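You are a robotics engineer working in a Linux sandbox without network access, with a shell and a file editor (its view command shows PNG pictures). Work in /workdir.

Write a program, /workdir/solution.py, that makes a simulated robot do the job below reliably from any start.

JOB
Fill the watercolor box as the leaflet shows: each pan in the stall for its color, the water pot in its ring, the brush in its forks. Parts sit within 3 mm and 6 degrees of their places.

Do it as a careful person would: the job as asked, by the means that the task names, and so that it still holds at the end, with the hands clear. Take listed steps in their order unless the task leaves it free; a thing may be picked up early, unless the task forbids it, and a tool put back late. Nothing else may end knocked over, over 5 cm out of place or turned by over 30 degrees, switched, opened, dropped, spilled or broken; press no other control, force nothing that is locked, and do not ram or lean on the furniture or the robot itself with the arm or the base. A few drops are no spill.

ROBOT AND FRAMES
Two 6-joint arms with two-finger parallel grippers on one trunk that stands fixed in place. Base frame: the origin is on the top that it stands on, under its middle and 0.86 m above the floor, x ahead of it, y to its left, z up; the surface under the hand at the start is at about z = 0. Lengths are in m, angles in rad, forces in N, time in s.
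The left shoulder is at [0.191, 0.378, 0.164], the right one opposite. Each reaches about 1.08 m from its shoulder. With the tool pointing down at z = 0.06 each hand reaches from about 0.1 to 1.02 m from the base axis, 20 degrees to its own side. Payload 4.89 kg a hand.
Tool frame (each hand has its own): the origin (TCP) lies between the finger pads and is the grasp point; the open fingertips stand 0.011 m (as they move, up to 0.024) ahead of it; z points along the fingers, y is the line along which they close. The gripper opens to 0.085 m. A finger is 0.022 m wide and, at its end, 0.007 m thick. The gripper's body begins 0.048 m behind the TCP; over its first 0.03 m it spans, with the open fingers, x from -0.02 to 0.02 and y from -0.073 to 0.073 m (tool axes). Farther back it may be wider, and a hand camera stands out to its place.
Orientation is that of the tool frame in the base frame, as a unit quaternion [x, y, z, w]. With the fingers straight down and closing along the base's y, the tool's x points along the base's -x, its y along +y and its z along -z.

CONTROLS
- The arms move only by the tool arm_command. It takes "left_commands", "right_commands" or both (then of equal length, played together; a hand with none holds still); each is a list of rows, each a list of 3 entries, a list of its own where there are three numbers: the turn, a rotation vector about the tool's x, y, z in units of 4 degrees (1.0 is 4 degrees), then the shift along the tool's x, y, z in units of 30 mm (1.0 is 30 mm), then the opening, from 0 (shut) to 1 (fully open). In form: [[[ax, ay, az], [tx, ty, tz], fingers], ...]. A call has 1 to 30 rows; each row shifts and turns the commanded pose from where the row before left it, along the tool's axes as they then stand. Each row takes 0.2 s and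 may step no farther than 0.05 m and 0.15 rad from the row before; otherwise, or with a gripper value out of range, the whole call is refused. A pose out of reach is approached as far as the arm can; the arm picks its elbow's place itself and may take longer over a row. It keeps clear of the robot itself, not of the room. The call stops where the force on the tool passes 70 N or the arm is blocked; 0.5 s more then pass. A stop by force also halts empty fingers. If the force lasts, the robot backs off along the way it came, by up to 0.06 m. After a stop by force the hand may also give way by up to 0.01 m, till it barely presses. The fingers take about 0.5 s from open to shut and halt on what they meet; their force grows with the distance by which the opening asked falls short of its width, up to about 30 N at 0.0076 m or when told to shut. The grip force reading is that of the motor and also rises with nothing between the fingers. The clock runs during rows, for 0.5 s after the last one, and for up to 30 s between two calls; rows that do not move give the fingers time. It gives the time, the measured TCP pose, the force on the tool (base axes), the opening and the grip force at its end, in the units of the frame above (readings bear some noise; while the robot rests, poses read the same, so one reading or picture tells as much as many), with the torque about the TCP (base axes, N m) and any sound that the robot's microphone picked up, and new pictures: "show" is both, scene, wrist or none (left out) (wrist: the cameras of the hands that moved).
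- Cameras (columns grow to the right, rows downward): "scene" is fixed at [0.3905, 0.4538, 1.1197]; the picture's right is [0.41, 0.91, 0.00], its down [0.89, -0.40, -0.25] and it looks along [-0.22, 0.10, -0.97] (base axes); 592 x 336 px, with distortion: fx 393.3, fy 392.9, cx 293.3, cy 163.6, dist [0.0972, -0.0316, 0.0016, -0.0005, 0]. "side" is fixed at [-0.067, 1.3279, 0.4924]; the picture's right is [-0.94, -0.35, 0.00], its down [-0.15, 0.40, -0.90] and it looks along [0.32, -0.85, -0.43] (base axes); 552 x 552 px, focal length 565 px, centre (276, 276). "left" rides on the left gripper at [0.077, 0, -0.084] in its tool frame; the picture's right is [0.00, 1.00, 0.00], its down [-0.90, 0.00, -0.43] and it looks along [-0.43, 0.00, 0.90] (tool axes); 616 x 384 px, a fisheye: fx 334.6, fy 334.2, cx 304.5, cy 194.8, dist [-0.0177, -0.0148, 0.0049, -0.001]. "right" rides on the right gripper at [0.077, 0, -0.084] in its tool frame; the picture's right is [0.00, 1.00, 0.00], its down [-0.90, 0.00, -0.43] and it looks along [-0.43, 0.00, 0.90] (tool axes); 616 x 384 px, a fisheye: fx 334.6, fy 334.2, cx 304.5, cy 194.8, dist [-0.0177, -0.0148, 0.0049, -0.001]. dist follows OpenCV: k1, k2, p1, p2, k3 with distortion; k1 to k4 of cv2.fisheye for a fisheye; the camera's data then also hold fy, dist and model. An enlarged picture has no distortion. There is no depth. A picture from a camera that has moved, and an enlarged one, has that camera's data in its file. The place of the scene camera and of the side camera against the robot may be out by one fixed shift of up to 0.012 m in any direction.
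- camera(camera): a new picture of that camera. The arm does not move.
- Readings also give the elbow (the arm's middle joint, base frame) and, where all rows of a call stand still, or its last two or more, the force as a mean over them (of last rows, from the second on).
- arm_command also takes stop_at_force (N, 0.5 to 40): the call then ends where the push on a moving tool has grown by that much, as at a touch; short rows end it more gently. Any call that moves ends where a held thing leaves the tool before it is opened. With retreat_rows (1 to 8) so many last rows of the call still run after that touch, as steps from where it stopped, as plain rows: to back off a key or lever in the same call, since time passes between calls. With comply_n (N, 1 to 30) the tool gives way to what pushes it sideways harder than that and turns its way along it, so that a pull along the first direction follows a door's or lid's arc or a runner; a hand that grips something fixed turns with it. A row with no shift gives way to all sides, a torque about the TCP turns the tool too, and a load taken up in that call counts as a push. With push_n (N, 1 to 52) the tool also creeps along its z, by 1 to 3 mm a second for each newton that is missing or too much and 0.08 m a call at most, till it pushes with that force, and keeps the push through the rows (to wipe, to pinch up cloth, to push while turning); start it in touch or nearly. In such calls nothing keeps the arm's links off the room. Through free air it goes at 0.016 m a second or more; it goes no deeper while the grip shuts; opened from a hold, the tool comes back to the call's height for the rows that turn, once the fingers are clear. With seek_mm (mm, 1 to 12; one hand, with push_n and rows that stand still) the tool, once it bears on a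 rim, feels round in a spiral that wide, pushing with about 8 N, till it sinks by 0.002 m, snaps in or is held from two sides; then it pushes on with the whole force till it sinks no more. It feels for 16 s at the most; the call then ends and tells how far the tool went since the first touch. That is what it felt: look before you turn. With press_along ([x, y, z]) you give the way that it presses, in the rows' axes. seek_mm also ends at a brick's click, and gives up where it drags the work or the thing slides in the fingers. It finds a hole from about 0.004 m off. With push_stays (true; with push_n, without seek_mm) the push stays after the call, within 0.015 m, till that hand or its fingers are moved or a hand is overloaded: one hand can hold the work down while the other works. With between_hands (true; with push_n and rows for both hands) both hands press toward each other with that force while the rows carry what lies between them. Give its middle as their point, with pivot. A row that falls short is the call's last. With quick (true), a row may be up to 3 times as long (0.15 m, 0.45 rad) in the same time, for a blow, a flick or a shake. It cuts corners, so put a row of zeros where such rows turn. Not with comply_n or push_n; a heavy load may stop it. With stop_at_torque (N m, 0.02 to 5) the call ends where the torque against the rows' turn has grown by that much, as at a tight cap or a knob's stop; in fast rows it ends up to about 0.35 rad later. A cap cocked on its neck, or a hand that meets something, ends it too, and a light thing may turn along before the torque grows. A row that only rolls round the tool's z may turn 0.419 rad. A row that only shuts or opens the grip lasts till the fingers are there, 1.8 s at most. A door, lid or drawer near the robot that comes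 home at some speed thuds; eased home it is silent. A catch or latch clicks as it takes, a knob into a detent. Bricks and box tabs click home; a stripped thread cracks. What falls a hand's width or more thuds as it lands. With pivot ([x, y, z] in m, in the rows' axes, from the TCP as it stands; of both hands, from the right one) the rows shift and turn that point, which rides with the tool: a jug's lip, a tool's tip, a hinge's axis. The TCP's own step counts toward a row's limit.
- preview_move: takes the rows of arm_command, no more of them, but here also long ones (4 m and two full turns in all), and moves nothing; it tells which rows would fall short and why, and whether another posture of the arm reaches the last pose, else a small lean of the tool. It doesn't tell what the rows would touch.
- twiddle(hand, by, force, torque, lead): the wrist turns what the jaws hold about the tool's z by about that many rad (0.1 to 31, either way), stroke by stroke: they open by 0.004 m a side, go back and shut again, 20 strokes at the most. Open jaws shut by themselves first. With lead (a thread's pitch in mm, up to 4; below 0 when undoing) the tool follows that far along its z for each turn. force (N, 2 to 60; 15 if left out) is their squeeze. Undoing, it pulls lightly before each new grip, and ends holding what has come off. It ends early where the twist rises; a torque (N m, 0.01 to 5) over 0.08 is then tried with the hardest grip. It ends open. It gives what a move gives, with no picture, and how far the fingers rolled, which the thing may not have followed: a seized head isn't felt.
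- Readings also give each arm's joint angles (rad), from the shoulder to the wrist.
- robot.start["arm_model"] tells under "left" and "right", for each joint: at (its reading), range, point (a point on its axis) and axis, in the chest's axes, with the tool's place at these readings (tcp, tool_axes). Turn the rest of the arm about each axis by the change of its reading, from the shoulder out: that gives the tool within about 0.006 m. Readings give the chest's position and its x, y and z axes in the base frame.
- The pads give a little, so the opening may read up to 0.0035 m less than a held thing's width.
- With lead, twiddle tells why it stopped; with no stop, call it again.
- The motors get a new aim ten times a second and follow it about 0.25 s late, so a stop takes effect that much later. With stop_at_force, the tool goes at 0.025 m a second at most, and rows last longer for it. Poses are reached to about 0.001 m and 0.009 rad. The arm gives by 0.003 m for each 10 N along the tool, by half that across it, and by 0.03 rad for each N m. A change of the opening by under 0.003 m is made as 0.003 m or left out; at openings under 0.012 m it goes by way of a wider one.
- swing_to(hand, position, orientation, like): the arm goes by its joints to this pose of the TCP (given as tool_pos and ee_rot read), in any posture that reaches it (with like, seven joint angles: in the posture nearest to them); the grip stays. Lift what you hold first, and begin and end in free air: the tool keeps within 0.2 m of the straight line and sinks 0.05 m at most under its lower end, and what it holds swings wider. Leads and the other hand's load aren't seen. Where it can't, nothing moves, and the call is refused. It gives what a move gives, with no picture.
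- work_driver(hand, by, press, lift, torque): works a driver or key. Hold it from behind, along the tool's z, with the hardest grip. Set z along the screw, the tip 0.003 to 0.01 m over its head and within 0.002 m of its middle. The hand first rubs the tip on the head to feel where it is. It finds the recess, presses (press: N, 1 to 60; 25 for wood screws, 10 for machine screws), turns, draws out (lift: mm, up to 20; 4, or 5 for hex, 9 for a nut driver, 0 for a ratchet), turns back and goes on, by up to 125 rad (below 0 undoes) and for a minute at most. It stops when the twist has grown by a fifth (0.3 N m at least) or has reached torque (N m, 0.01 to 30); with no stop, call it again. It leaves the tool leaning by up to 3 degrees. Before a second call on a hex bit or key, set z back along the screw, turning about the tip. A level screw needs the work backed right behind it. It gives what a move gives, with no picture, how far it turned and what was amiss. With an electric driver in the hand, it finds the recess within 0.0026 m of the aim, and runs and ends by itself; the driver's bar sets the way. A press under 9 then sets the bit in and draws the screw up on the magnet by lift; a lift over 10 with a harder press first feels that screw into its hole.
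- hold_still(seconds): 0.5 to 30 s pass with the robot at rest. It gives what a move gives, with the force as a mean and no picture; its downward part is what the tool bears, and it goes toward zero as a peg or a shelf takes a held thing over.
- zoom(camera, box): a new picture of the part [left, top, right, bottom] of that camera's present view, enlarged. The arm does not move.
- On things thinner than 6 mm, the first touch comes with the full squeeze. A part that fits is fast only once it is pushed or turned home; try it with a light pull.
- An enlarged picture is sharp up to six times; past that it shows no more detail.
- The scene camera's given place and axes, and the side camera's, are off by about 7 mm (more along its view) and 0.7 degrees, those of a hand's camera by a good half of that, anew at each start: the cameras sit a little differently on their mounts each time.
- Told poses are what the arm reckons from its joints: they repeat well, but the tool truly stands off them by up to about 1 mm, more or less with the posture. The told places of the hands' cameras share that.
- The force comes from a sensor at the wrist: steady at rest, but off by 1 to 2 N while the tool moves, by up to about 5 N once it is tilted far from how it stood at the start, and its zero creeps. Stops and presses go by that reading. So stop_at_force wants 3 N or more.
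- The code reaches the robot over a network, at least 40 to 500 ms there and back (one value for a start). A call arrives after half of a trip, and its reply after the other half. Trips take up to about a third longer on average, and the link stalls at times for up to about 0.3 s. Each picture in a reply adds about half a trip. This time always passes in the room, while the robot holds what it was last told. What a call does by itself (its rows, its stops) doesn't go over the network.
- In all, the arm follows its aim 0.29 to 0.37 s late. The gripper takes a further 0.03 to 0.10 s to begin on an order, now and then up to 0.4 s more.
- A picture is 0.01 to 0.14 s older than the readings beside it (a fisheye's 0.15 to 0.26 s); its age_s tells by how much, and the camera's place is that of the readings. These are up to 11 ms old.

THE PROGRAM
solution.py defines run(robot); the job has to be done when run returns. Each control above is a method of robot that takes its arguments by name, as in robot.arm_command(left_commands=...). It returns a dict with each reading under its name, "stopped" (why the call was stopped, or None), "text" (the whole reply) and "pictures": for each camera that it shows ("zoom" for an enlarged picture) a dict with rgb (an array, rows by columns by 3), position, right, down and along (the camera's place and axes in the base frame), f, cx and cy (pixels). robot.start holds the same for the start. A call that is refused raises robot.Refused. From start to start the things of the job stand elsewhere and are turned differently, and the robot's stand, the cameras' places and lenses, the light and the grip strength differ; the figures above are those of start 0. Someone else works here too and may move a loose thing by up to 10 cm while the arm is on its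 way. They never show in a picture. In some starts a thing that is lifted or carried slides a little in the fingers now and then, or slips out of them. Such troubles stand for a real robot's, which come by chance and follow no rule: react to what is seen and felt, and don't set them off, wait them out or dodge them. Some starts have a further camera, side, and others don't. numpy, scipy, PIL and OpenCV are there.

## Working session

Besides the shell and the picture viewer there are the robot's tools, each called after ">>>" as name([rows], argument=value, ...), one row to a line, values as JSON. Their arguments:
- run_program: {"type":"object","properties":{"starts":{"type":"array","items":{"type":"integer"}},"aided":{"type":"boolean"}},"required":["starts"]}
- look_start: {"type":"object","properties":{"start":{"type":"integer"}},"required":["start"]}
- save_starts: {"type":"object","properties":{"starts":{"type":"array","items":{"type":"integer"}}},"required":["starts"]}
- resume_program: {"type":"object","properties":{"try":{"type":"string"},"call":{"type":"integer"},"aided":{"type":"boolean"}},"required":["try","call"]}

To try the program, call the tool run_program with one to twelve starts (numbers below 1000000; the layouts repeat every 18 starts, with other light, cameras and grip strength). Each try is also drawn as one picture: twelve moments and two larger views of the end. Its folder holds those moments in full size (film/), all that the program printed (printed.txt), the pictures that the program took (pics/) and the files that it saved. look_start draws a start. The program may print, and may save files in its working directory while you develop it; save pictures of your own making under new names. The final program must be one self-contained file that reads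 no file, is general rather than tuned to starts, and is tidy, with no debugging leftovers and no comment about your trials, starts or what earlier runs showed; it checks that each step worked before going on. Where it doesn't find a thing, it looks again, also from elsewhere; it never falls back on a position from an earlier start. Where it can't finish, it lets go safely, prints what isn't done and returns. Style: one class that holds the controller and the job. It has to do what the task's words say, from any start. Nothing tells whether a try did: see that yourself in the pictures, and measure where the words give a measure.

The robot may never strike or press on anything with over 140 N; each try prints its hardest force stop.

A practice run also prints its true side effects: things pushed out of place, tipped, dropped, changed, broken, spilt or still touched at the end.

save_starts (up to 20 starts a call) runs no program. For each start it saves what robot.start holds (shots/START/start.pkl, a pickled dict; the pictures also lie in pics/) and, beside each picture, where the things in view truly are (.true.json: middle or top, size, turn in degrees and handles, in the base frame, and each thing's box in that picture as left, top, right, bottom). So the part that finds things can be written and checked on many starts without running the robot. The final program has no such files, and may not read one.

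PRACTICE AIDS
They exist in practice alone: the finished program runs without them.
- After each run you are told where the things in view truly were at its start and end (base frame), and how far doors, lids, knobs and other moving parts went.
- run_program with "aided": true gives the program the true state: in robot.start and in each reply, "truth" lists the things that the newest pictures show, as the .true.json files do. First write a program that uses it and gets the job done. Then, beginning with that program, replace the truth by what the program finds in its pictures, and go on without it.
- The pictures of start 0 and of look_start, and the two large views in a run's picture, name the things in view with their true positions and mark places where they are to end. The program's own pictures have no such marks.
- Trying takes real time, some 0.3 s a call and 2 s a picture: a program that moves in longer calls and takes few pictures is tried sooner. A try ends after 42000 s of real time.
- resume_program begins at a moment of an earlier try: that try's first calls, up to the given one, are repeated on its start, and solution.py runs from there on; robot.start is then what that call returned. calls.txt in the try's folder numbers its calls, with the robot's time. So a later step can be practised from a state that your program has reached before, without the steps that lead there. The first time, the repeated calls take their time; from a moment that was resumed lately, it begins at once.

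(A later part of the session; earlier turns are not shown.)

View /workdir/viz/a.png

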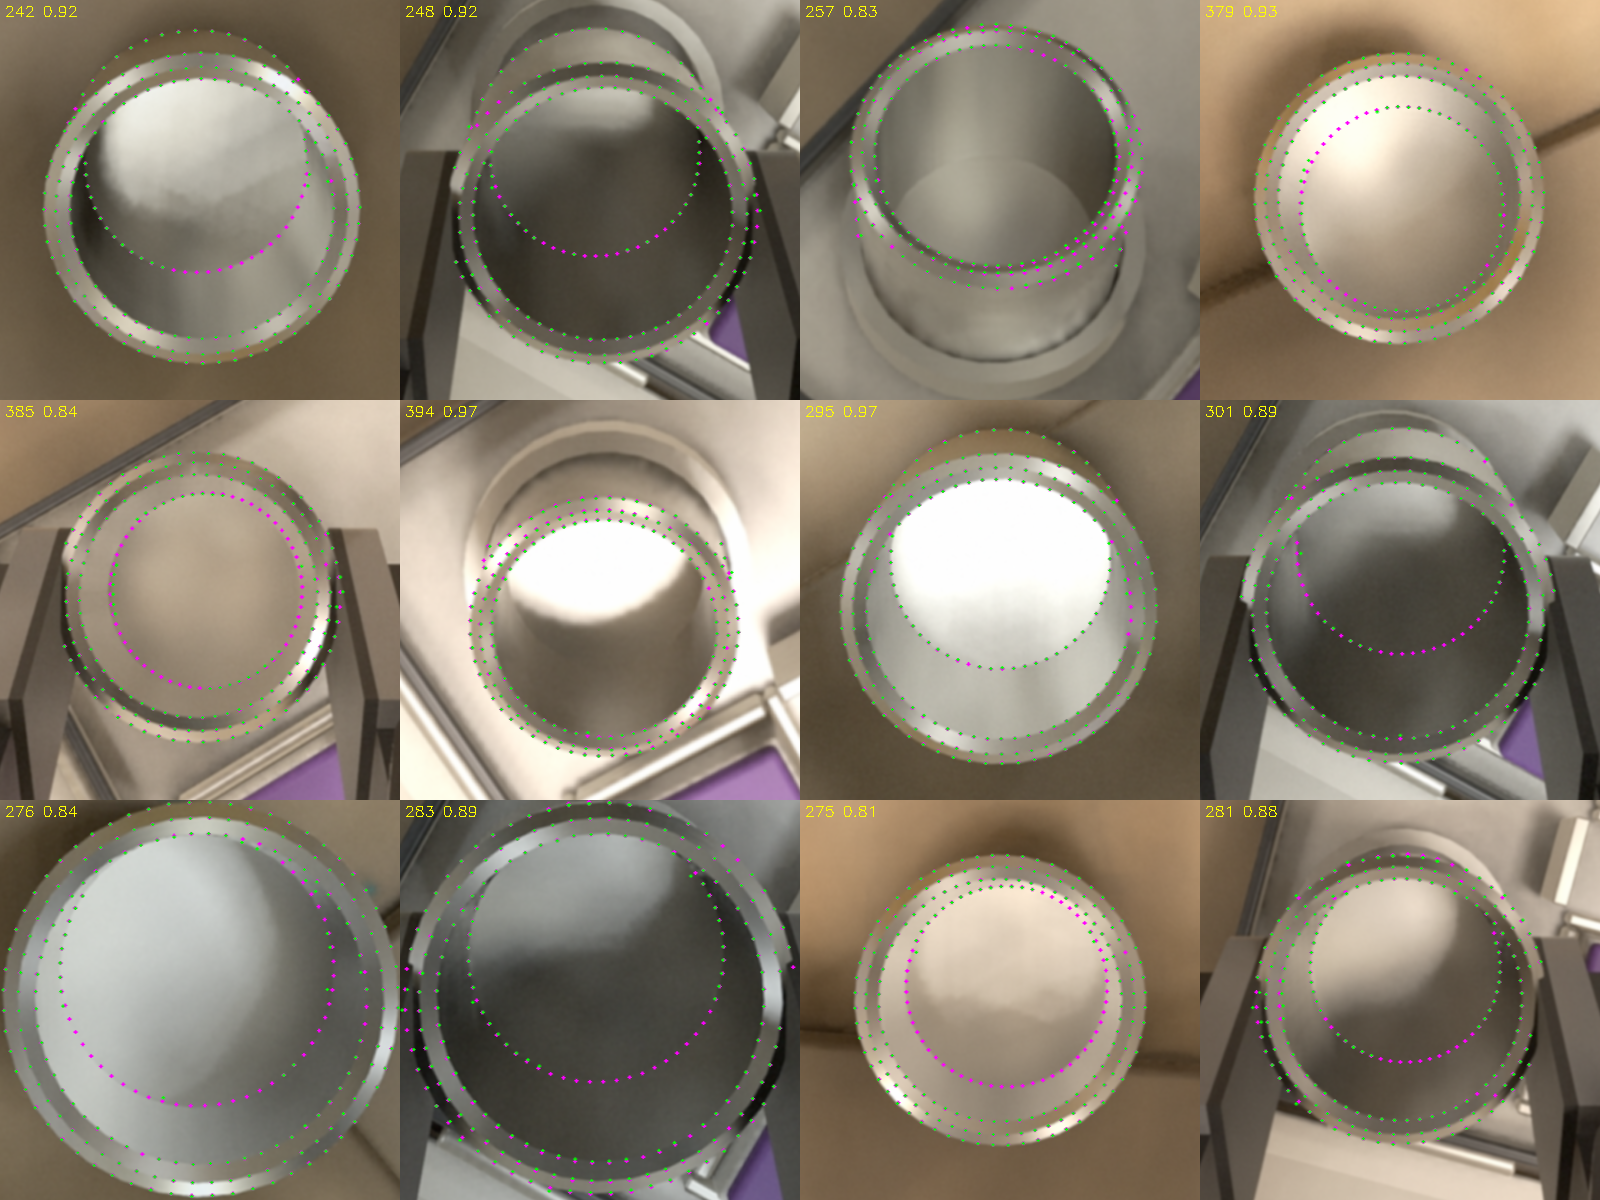

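```bash
cd /workdir && wc -l job.py && sed -n 1,420p job.py
```

```text
1038 job.py
"""Fills the watercolor box as its leaflet shows, with the left arm and its hand camera.

Poses are 4 x 4 matrices. A block is a 4 x 4 matrix that maps the cube [-1, 1]^3 onto a cuboid.
The box frame has its origin in the middle of the tray's floor, x toward the lid and z up.
"""
import functools
import itertools
from types import SimpleNamespace

import cv2
import numpy as np
from scipy.ndimage import gaussian_filter1d
from scipy.optimize import least_squares
from scipy.spatial.transform import Rotation, Slerp

MM = 0.001
UP = np.array([0.0, 0.0, 1.0])
CUBE = np.array(list(itertools.product((-1.0, 1.0), repeat=3)))


def unit(vectors):
    return vectors / np.maximum(np.linalg.norm(vectors, axis=-1, keepdims=True), 1e-15)


def turn(rotation_vector):
    return Rotation.from_rotvec(rotation_vector).as_matrix()


def pose(position=(0, 0, 0), axes=np.eye(3)):
    matrix = np.eye(4)
    matrix[:3, :3], matrix[:3, 3] = axes, position
    return matrix


def spin(x=0, y=0, z=0):
    """A pure turn about x, then y, then z, in degrees."""
    return pose(axes=Rotation.from_euler("xyz", (x, y, z), degrees=True).as_matrix())


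def nudge(step):
    return pose(step[:3], turn(step[3:6]))


def offset(first, second):
    """The step that nudges the first pose to the second."""
    step = np.linalg.inv(first) @ second
    return np.r_[step[:3, 3], Rotation.from_matrix(step[:3, :3]).as_rotvec()]


def levelled(where, height):
    """A pose set upright at this height."""
    return pose((*where[:2, 3], height)) @ spin(z=np.degrees(np.arctan2(where[1, 0], where[0, 0])))


def raised(poses, height):
    return pose(height * UP) @ poses


def apply(poses, points):
    return points @ np.swapaxes(poses[..., :3, :3], -1, -2) + poses[..., None, :3, 3]


def apart(first, second):
    """Distance and angle between poses."""
    step = np.linalg.inv(first) @ second
    return (np.linalg.norm(step[..., :3, 3], axis=-1),
            Rotation.from_matrix(step[..., :3, :3]).magnitude())


def best(scored):
    """Of (thing, score) pairs, the one with the highest score."""
    return max(scored, key=lambda pair: pair[1], default=(None, 0))


def pointing_down(yaw, lean):
    """The tool turned by yaw and leaning about its closing axis; lean > 0 lifts the camera."""
    return spin(y=lean, z=yaw) @ spin(y=180)


def block(x, y, z):
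    """The block that spans three ranges given in mm."""
    spans = MM * np.array([x, y, z])
    return pose(spans.mean(1), np.diag(np.ptp(spans, axis=1) / 2))


def separation(first, second):
    """How far blocks stand apart along their best separating axis; below 0 where they overlap."""
    edges = np.swapaxes(np.concatenate([first[:, :3, :3], second[:, :3, :3]], 2), 1, 2)
    crossed = np.cross(edges[:, :3, None], edges[:, None, 3:]).reshape(-1, 9, 3)
    axes = unit(np.concatenate([edges, crossed + 1e-13], 1))
    between = np.abs(axes @ (first - second)[:, :3, 3:])[..., 0]
    return (between - np.abs(axes @ np.swapaxes(edges, 1, 2)).sum(2)).max(1)


def clearance(blocks, obstacles, margins):
    """For each set of blocks, its least gap to the obstacles as a share of their margins, up to 1."""
    shares = np.ones(blocks.shape[:2])
    for obstacle, margin in zip(obstacles, np.broadcast_to(margins, len(obstacles))):
        halves = np.linalg.norm(obstacle[:3, :3], axis=0)
        local = np.abs((np.linalg.inv(obstacle)[:3] * halves[:, None]) @ blocks)
        near = (local[..., 3] - local[..., :3].sum(-1) - halves).max(-1) < shares * margin
        if near.any():
            gaps = separation(blocks[near], np.tile(obstacle, (near.sum(), 1, 1)))
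            shares[near] = np.minimum(shares[near], gaps / margin)
    return shares.min(1)


def off_segment(points, start, end):
    """For each set of points, their distances from its line segment."""
    way, offsets = (end - start)[:, None], points - start[:, None]
    share = np.clip((offsets * way).sum(2) / (way * way).sum(2), 0, 1)[..., None]
    return np.linalg.norm(offsets - share * way, axis=2)


def hidden(eye, points, blocks):
    """Which points lie behind or in one of the blocks, seen from the eye."""
    inverse = np.linalg.inv(blocks)
    start = apply(inverse, eye[None])
    way = apply(inverse, points) - start + 1e-12
    low, high = (-1 - start) / way, (1 - start) / way
    enter, leave = np.minimum(low, high).max(2), np.maximum(low, high).min(2)
    return ((enter < leave) & (enter < 1) & (leave > 0)).any(0)


def rounded(x, y, z, radius):
    """Corner points of a block with rounded edges, in mm."""
    inner = [(low + radius, high - radius) for low, high in (x, y, z)]
    bulges = unit(np.array(list(itertools.product((0, 1), repeat=3))[1:]) * CUBE[:, None])
    return (apply(block(*inner), CUBE)[:, None] + MM * radius * bulges).reshape(-1, 3)


def circle(radius, height):
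    angles = np.linspace(0, 2 * np.pi, 36, endpoint=False)
    return MM * np.c_[radius * np.cos(angles), radius * np.sin(angles), np.full(36, height)]


def rod(*rings):
    """Points on a round rod along y with these (radius, y) rings."""
    return np.concatenate([circle(*ring)[:, [0, 2, 1]] for ring in rings])


def rectangle(x, y):
    return MM * np.array([(x[0], y[0], 0), (x[1], y[0], 0), (x[1], y[1], 0), (x[0], y[1], 0)])


def face(x, z):
    """A grid of points, 1 mm apart, on a face that a pad may bear on."""
    return MM * np.array([(a, 0, b) for a in np.arange(x[0], x[1] + 0.1)
                          for b in np.arange(z[0], z[1] + 0.1)])


def fingertip(width):
    """How far the fingertips stand ahead of the TCP at this opening."""
    return 0.024 - 0.057 + np.sqrt(0.057 ** 2 - (width / 2 - 0.005) ** 2)


def holds(*grips):
    """Tool poses in a part's frame that hold it, their widths and how poor each hold is.

    A grip is a frame with y across the jaws, the width, the face that the pads bear on, and how
    many of its points make a full hold.
    """
    turns = np.array([spin(y=angle) for angle in range(0, 360, 5)])
    found = []
    for frame, width, points, enough in grips:
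        tip = fingertip(width)
        shifts = np.array([pose((MM * aside, 0, MM * deep - tip))
                           for aside in range(-12, 13, 3) for deep in np.arange(-12, 9, 1.25)])
        tools = (turns[:, None] @ shifts).reshape(-1, 4, 4)
        x, _, z = apply(np.linalg.inv(tools), points).T
        covered = (np.abs(x) < 10.5 * MM) & (z < tip - 0.5 * MM)
        share = covered.sum(0) / enough
        aside = points[:, 0] @ covered / np.maximum(covered.sum(0), 1)
        poor = 4 * np.maximum(0, 1 - share) ** 2 + 0.5 * (aside / (6 * MM)) ** 2
        usable = (share > 0.3) & (poor < 3)
        found.append((frame @ tools[usable], np.full(usable.sum(), width), poor[usable]))
    tools, widths, poor = map(np.concatenate, zip(*found))
    return SimpleNamespace(tools=tools, widths=widths, poor=poor)


# The leaflet's rows in the order of its steps, each from the ring's end: x in the box, colors.
ROWS = ((31, ("purple", "pink", "red", "orange", "yellow")),
        (-31, ("black", "brown", "green", "teal", "blue")))
# A fork stands at the end of stalls 0 and 3, so they are filled first, by the pans' long sides.
STALL_ORDER = (0, 3, 1, 2, 4)

# Colors as log(red / green) and log(blue / green) under white light.
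TINTS = {"purple": (0.36, 0.68), "pink": (0.48, 0.22), "red": (1.05, -0.09),
         "orange": (0.57, -0.68), "yellow": (0.09, -1.15), "brown": (0.35, -0.22),
         "green": (-0.38, -0.75), "teal": (-0.82, 0.03), "blue": (-0.2, 0.73),
         "grey": (0.0, 0.0), "black": (0.0, 0.0), "wood": (0.15, -0.22), "oak": (0.24, -0.42)}

FLOOR_HEIGHT = 12 * MM
RIM = rectangle((-59.5, 59.5), (-105.4, 105.4))
RIM_HEIGHT = 4 * MM
LID = rectangle((66.35, 160.3), (-108, 108))
WELLS = [rectangle((75.2, 153.35), (y - 30.07, y + 30.07)) for y in (-68.2, 0, 68.2)]
BOARD = block((-71, 170), (-310, 310), (-40, -4))
FIXTURES = np.array(
    [block((-900, 900), (-900, 900), (-90, -12)), BOARD,
     block((-62, 62), (-108, 108), (-9, 5.5)), block((62, 161), (-108, 108), (-9, 0.5)),
     block((1.5, 46.5), (-97.5, -52.5), (0, 8))]
    + [block((-8, 8), (y - 2.5, y + 2.5), (0, 20)) for y in (-20, 45)]
    + [block((-8, 8), (y - 1.3, y + 1.3), (0, 18)) for y in (-48, 73.3)])

# Beyond the board stand the leaflet and other things; the hand keeps out of there if it can.
SURROUNDINGS = np.array(
    [block((215, 600), (-600, 600), (-12, 90)),
     pose((0.198, 0, -0.012)) @ spin(y=27) @ block((0, 300), (-600, 600), (0, 300))]
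    + [spin(z=z) @ pose((0.365, 0, -0.012)) @ spin(y=25) @ block((0, 300), (-600, 600), (0, 150))
       for z in (90, -90)])

CAMERA = pose((0.077, 0, -0.084), turn([0, -0.4456, 0])) @ spin(z=90)
HAND_BALLS = MM * np.array(
    [(0, 0, z, 40) for z in (-290, -242, -210, -180, -150, -125)]
    + [(83, 0, -104, 20), (-45, 0, -105, 20)]
    + [(0, side * y, z, radius) for side in (-1, 1)
       for y, z, radius in ((58, -75, 22), (58.5, -40, 22), (48.5, 5, 13))])
FULLY_OPEN = 85 * MM
HOVER = 35 * MM
REACHES = (5, 3, 2, 1.3, 0.8, 0.5)
ATTEMPTS = 8

# Of each kind of part: its shape, the spot and area (mm^2) of its color seen from above, the ways
# it may rest, the turns that leave it alike, its grasps and how high over its seat it is let go.
PAN = SimpleNamespace(
    body=block((-18, 18), (-12, 12), (-8, 8)),
    paint=np.maximum(rounded((-17.3, 17.3), (-11.3, 11.3), (2.9, 8), 1.4), (-1, -1, 4.3 * MM)),
    shell=rounded((-18, 18), (-12, 12), (-8, 4.3), 0.9),
    spot=MM * np.array([0, 0, 7.5]), area=(40, 1200),
    rests=[spin(), spin(x=25), spin(x=-25), spin(y=25), spin(y=-25), spin(z=90),
           spin(x=90), spin(x=-90), spin(y=90, z=90), spin(y=-90, z=90),
           spin(x=180), spin(x=180, z=90)],
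    alike=np.array([spin(), spin(z=180)]),
    grasps=holds((spin(), 24 * MM, face((-17, 17), (-7, 4)), 60),
                 (spin(z=90), 36 * MM, face((-11, 11), (-7, 4)), 60)),
    drop=1.5 * MM)
POT = SimpleNamespace(
    body=block((-19, 19), (-19, 19), (-17, 17)),
    wall=np.concatenate([circle(19, -17), circle(19, 16), circle(17.5, 17)]),
    rims=[circle(15.95, 16), circle(17.47, 17), circle(18.97, 16)], floor=circle(15.95, -14.3),
    spot=MM * np.array([0, 0, 17]), area=(250, 1600),
    rests=[spin()] + [spin(x=25, z=z) for z in range(0, 360, 60)]
    + [spin(x=90, z=z) for z in range(0, 360, 45)] + [spin(x=180)],
    alike=np.array([spin(z=z) for z in range(0, 360, 15)]),
    grasps=holds((spin(), 38 * MM, face((-3, 3), (-15, 15)), 90)),
    drop=1.0 * MM)
BRUSH = SimpleNamespace(
    body=block((-4.5, 4.5), (-58, 58), (-4.5, 4.5)),
    handle=rod((4.5, -18.5), (4.5, 52.5), (3, 57.2), (0.5, 57.6)),
    ferrule=rod((3.5, -39), (4.4, -18.5)),
    spot=MM * np.array([0, 19.5, 0]), area=(200, 1200),
    rests=[spin(z=90), spin(z=-90)],
    alike=np.array([spin()]),
    grasps=holds(*[(spin(z=z), 9 * MM, face((-15, 15), (-2, -1)), 14) for z in (90, -90)]),
    drop=3.5 * MM)


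class Job:
    """The arm's controller, the reading of its pictures and the job itself."""

    def __init__(self, robot):
        self.robot = robot
        self.state = robot.start
        self.lens = robot.start["pictures"]["left"]
        self.base = np.add(robot.start["arm_model"]["left"]["point"][0],
                           robot.start["chest position"])
        self.width = FULLY_OPEN
        self.camera_fix = np.eye(4)
        self.cast, self.white = np.zeros(2), 200.0
        self.off_centre = 0.0
        self.box = None
        self.held = None
        seats = [(f"{colors[k]} pan", PAN, colors[k], (x, 28 * k - 28, 8))
                 for x, colors in ROWS for k in STALL_ORDER]
        seats += [("water pot", POT, "grey", (24, -75, 17)),
                  ("brush", BRUSH, "red", (0, 12.6, 16.5))]
        self.parts = [SimpleNamespace(name=name, kind=kind, tint=tint, pose=None, done=False,
                                      seat=pose(MM * np.array(seat)))
                      for name, kind, tint, seat in seats]

    # ------------------------------------------------------------------ the hand

    def tool(self, hand="left"):
        return pose(self.state[f"{hand}_tool_pos"],
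                    Rotation.from_quat(self.state[f"{hand}_ee_rot"]).as_matrix())

    def hand(self, width):
        """The blocks of the hand in the tool frame, the pads first."""
        half, tip = width / 2 / MM, fingertip(width) / MM
        fingers = [block((-x, x), (side * half, side * (half + thick)), (tip - far, tip - near))
                   for x, thick, near, far in ((11, 7.5, 0, 38), (11, 15, 10, 38), (18, 31, 34, 62))
                   for side in (-1, 1)]
        return np.array(fingers + [block((-20, 20), (-72, 72), (-105, -52)),
                                   block((-40, 40), (-40, 40), (-290, -90)),
                                   block((-56, 102), (-20, 20), (-128, -84))])

    # ------------------------------------------------------------------ the arm

    def posture(self, tools):
        """The links of the arm, elbow up, at these tool poses."""
        across, along = tools[:, :3, 0], tools[:, :3, 2]
        wrist = tools[:, :3, 3] - 0.242 * along
        x, y, _ = (wrist - self.base).T
        heading = np.arctan2(y, x) + np.arcsin(np.minimum(1, 0.134 / np.hypot(x, y)))
        ahead = np.c_[np.cos(heading), np.sin(heading), np.zeros(len(tools))]
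        aside = np.cross(ahead, UP)
        link = unit(np.cross(aside, along))
        stretch = wrist - 0.1 * link - self.base
        out, up = (stretch * ahead).sum(1), stretch[:, 2]
        span = np.hypot(out, up)
        lift = np.arctan2(out, up) - np.arccos(
            np.clip((0.425 ** 2 + span ** 2 - 0.392 ** 2) / (0.85 * span), -1, 1))
        upper = ahead * np.sin(lift)[:, None] + UP * np.cos(lift)[:, None]
        roll = np.arctan2((np.cross(link, across) * along).sum(1), -(link * across).sum(1))
        base = np.broadcast_to(self.base, aside.shape)
        return SimpleNamespace(
            link=link, roll=roll,
            possible=((np.hypot(x, y) > 0.15) & (span > 0.13) & (span < 0.8)
                      & (np.abs(roll) < 2.98) & (np.abs(heading) < 2.9)),
            wrist=np.stack([wrist - 0.12 * link, wrist - 0.1 * link - 0.147 * aside,
                            wrist - 0.1 * link - 0.1 * aside], 1),
            body=[(base - 0.13 * UP, base + 0.02 * UP, 0.064),
                  (base + 0.04 * aside, base + 0.163 * aside, 0.04),
                  (base + 0.138 * aside, base + 0.138 * aside + 0.4 * upper, 0.052)])

    def leeway(self, tools):
        """How far the hand and wrist stay from where the arm would refuse to go on."""
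        arm = self.posture(tools)
        centres = np.concatenate([apply(tools, HAND_BALLS[:, :3]), arm.wrist], 1)
        radii = np.r_[HAND_BALLS[:, 3], 0.04, 0.04, 0.04]
        gaps = [(off_segment(centres, start, end) - radius - radii).min(1)
                for start, end, radius in arm.body]
        joints = np.concatenate([arm.wrist, arm.body[-1][1][:, None]], 1)
        off_trunk = np.linalg.norm(joints[..., :2], axis=2).min(1) - 0.16
        return np.where(arm.possible, np.minimum(np.min(gaps, 0) - 0.032, off_trunk), -1)

    def obstacles(self, but=None):
        """The blocks of the box and of the parts, and the margins that they want."""
        parts = [part for part in self.parts if part is not but and part.pose is not None]
        return ([*self.box @ FIXTURES] + [part.pose @ part.kind.body for part in parts],
                [2.5 * MM] * len(FIXTURES) + [(2.5 if part.done else 7) * MM for part in parts])

    def room(self, tools):
        """The share of a wide berth that the hand and its load have at these poses."""
        blocks = self.hand(self.state["left_opening"])
        if self.held:
            blocks = np.array([*blocks, self.held.pose @ self.held.part.kind.body])
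        if self.box is None:
            obstacles = [block((-900, 900), (-900, 1500), (0, 265))]
        else:
            obstacles = [*self.obstacles(self.held and self.held.part)[0], *self.box @ SURROUNDINGS]
        return clearance(tools[:, None] @ blocks, obstacles, 10 * MM)

    def travel(self, tools):
        """A measure of the way from the present pose to these."""
        here = self.tool()
        return (np.abs(self.posture(tools).roll - self.posture(here[None]).roll)
                + 3 * np.linalg.norm(tools[:, :3, 3] - here[:3, 3], axis=1))

    def arc(self, ends, rise, righting, radius):
        """Poses that lead round the arm's base; midway the tool rises, rights itself and keeps out."""
        share = np.linspace(0, 1, 50)[:, None]
        hump = np.minimum(1, 2.5 * np.sin(np.pi * share))

        def between(pair):
            return pair[0] * (1 - share) + pair[1] * share

        x, y, z = ends[:, :3, 3].T - self.base[:, None]
        bearings, radii = np.arctan2(y, x), between(np.hypot(x, y))
        outward = turn(between(bearings) * UP)
        places = np.c_[radii + np.maximum(0, radius - radii) * hump, 0 * share, between(z) + rise * hump]
        leans = between(np.einsum("nij,nj->ni", turn(-bearings[:, None] * UP), ends[:, :3, 2]))
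        along = unit(np.einsum("nij,nj->ni", outward, leans * (1 - righting * hump * (1, 1, 0))))
        tools = np.tile(np.eye(4), (len(share), 1, 1))
        tools[:, :3, 2], tools[:, :3, 3] = along, self.base + np.einsum("nij,nj->ni", outward, places)
        link, roll = self.posture(tools).link, between(self.posture(ends).roll)
        tools[:, :3, 0] = -link * np.cos(roll) - np.cross(link, along) * np.sin(roll)
        tools[:, :3, 1] = np.cross(along, tools[:, :3, 0])
        return tools

    def route(self, goal):
        """The lowest free way to a pose, or None."""
        ends = np.array([self.tool(), goal])
        leeway, room = min(0, self.leeway(ends).min()) - 2 * MM, self.room(ends).min() - 0.15
        for shape in itertools.product((0, 0.02, 0.05, 0.12, 0.2), (0, 1), (0, 0.26, 0.32)):
            tools = self.arc(ends, *shape)
            if self.leeway(tools).min() >= leeway and self.room(tools).min() >= room:
                return tools
        return None

    def command(self, steps, hand="left", **options):
        """Plays steps of the tool; ends with an error if the load is lost on the way."""
        opening = self.width / FULLY_OPEN if hand == "left" else 1.0
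        rows = [[(Rotation.from_matrix(step[:3, :3]).as_rotvec() / np.radians(4)).tolist(),
                 (step[:3, 3] / 0.03).tolist(), float(np.clip(opening, 0, 1))] for step in steps]
        self.state = self.robot.arm_command(**{f"{hand}_commands": rows}, **options)
        if self.held:
            self.held.part.pose = self.tool() @ self.held.pose
            if not -4 * MM < self.state["left_opening"] - self.held.width < 2 * MM:
                self.held = None
                raise RuntimeError("it isn't held as it should be")

    def move(self, poses, hand="left", stride=0.04, **options):
        """Leads the tool through the poses; tells whether it got to the end without a stop."""
        poses = np.array([self.tool(hand), *poses])
        distances, angles = apart(poses[:-1], poses[1:])
        times = np.r_[0, np.cumsum(np.maximum(distances, angles / 3) / stride + 1e-9)]
        ticks = np.linspace(0, times[-1], int(np.ceil(times[-1])) + 1)[1:]
        places = np.transpose([np.interp(ticks, times, column) for column in poses[:, :3, 3].T])
        turns = Slerp(times, Rotation.from_matrix(poses[:, :3, :3]))(ticks).as_matrix()
        waypoints = [pose(*waypoint) for waypoint in zip(places, turns)] + [poses[-1]] * 2
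        for first in range(0, len(waypoints), 30):
            leg = np.array([self.tool(hand), *waypoints[first:first + 30]])
            self.command(np.linalg.inv(leg[:-1]) @ leg[1:], hand, **options)
            distance, angle = apart(leg[-1], self.tool(hand))
            if self.state["stopped"] or distance > 5 * MM or angle > 0.025:
                return False
        return True
```

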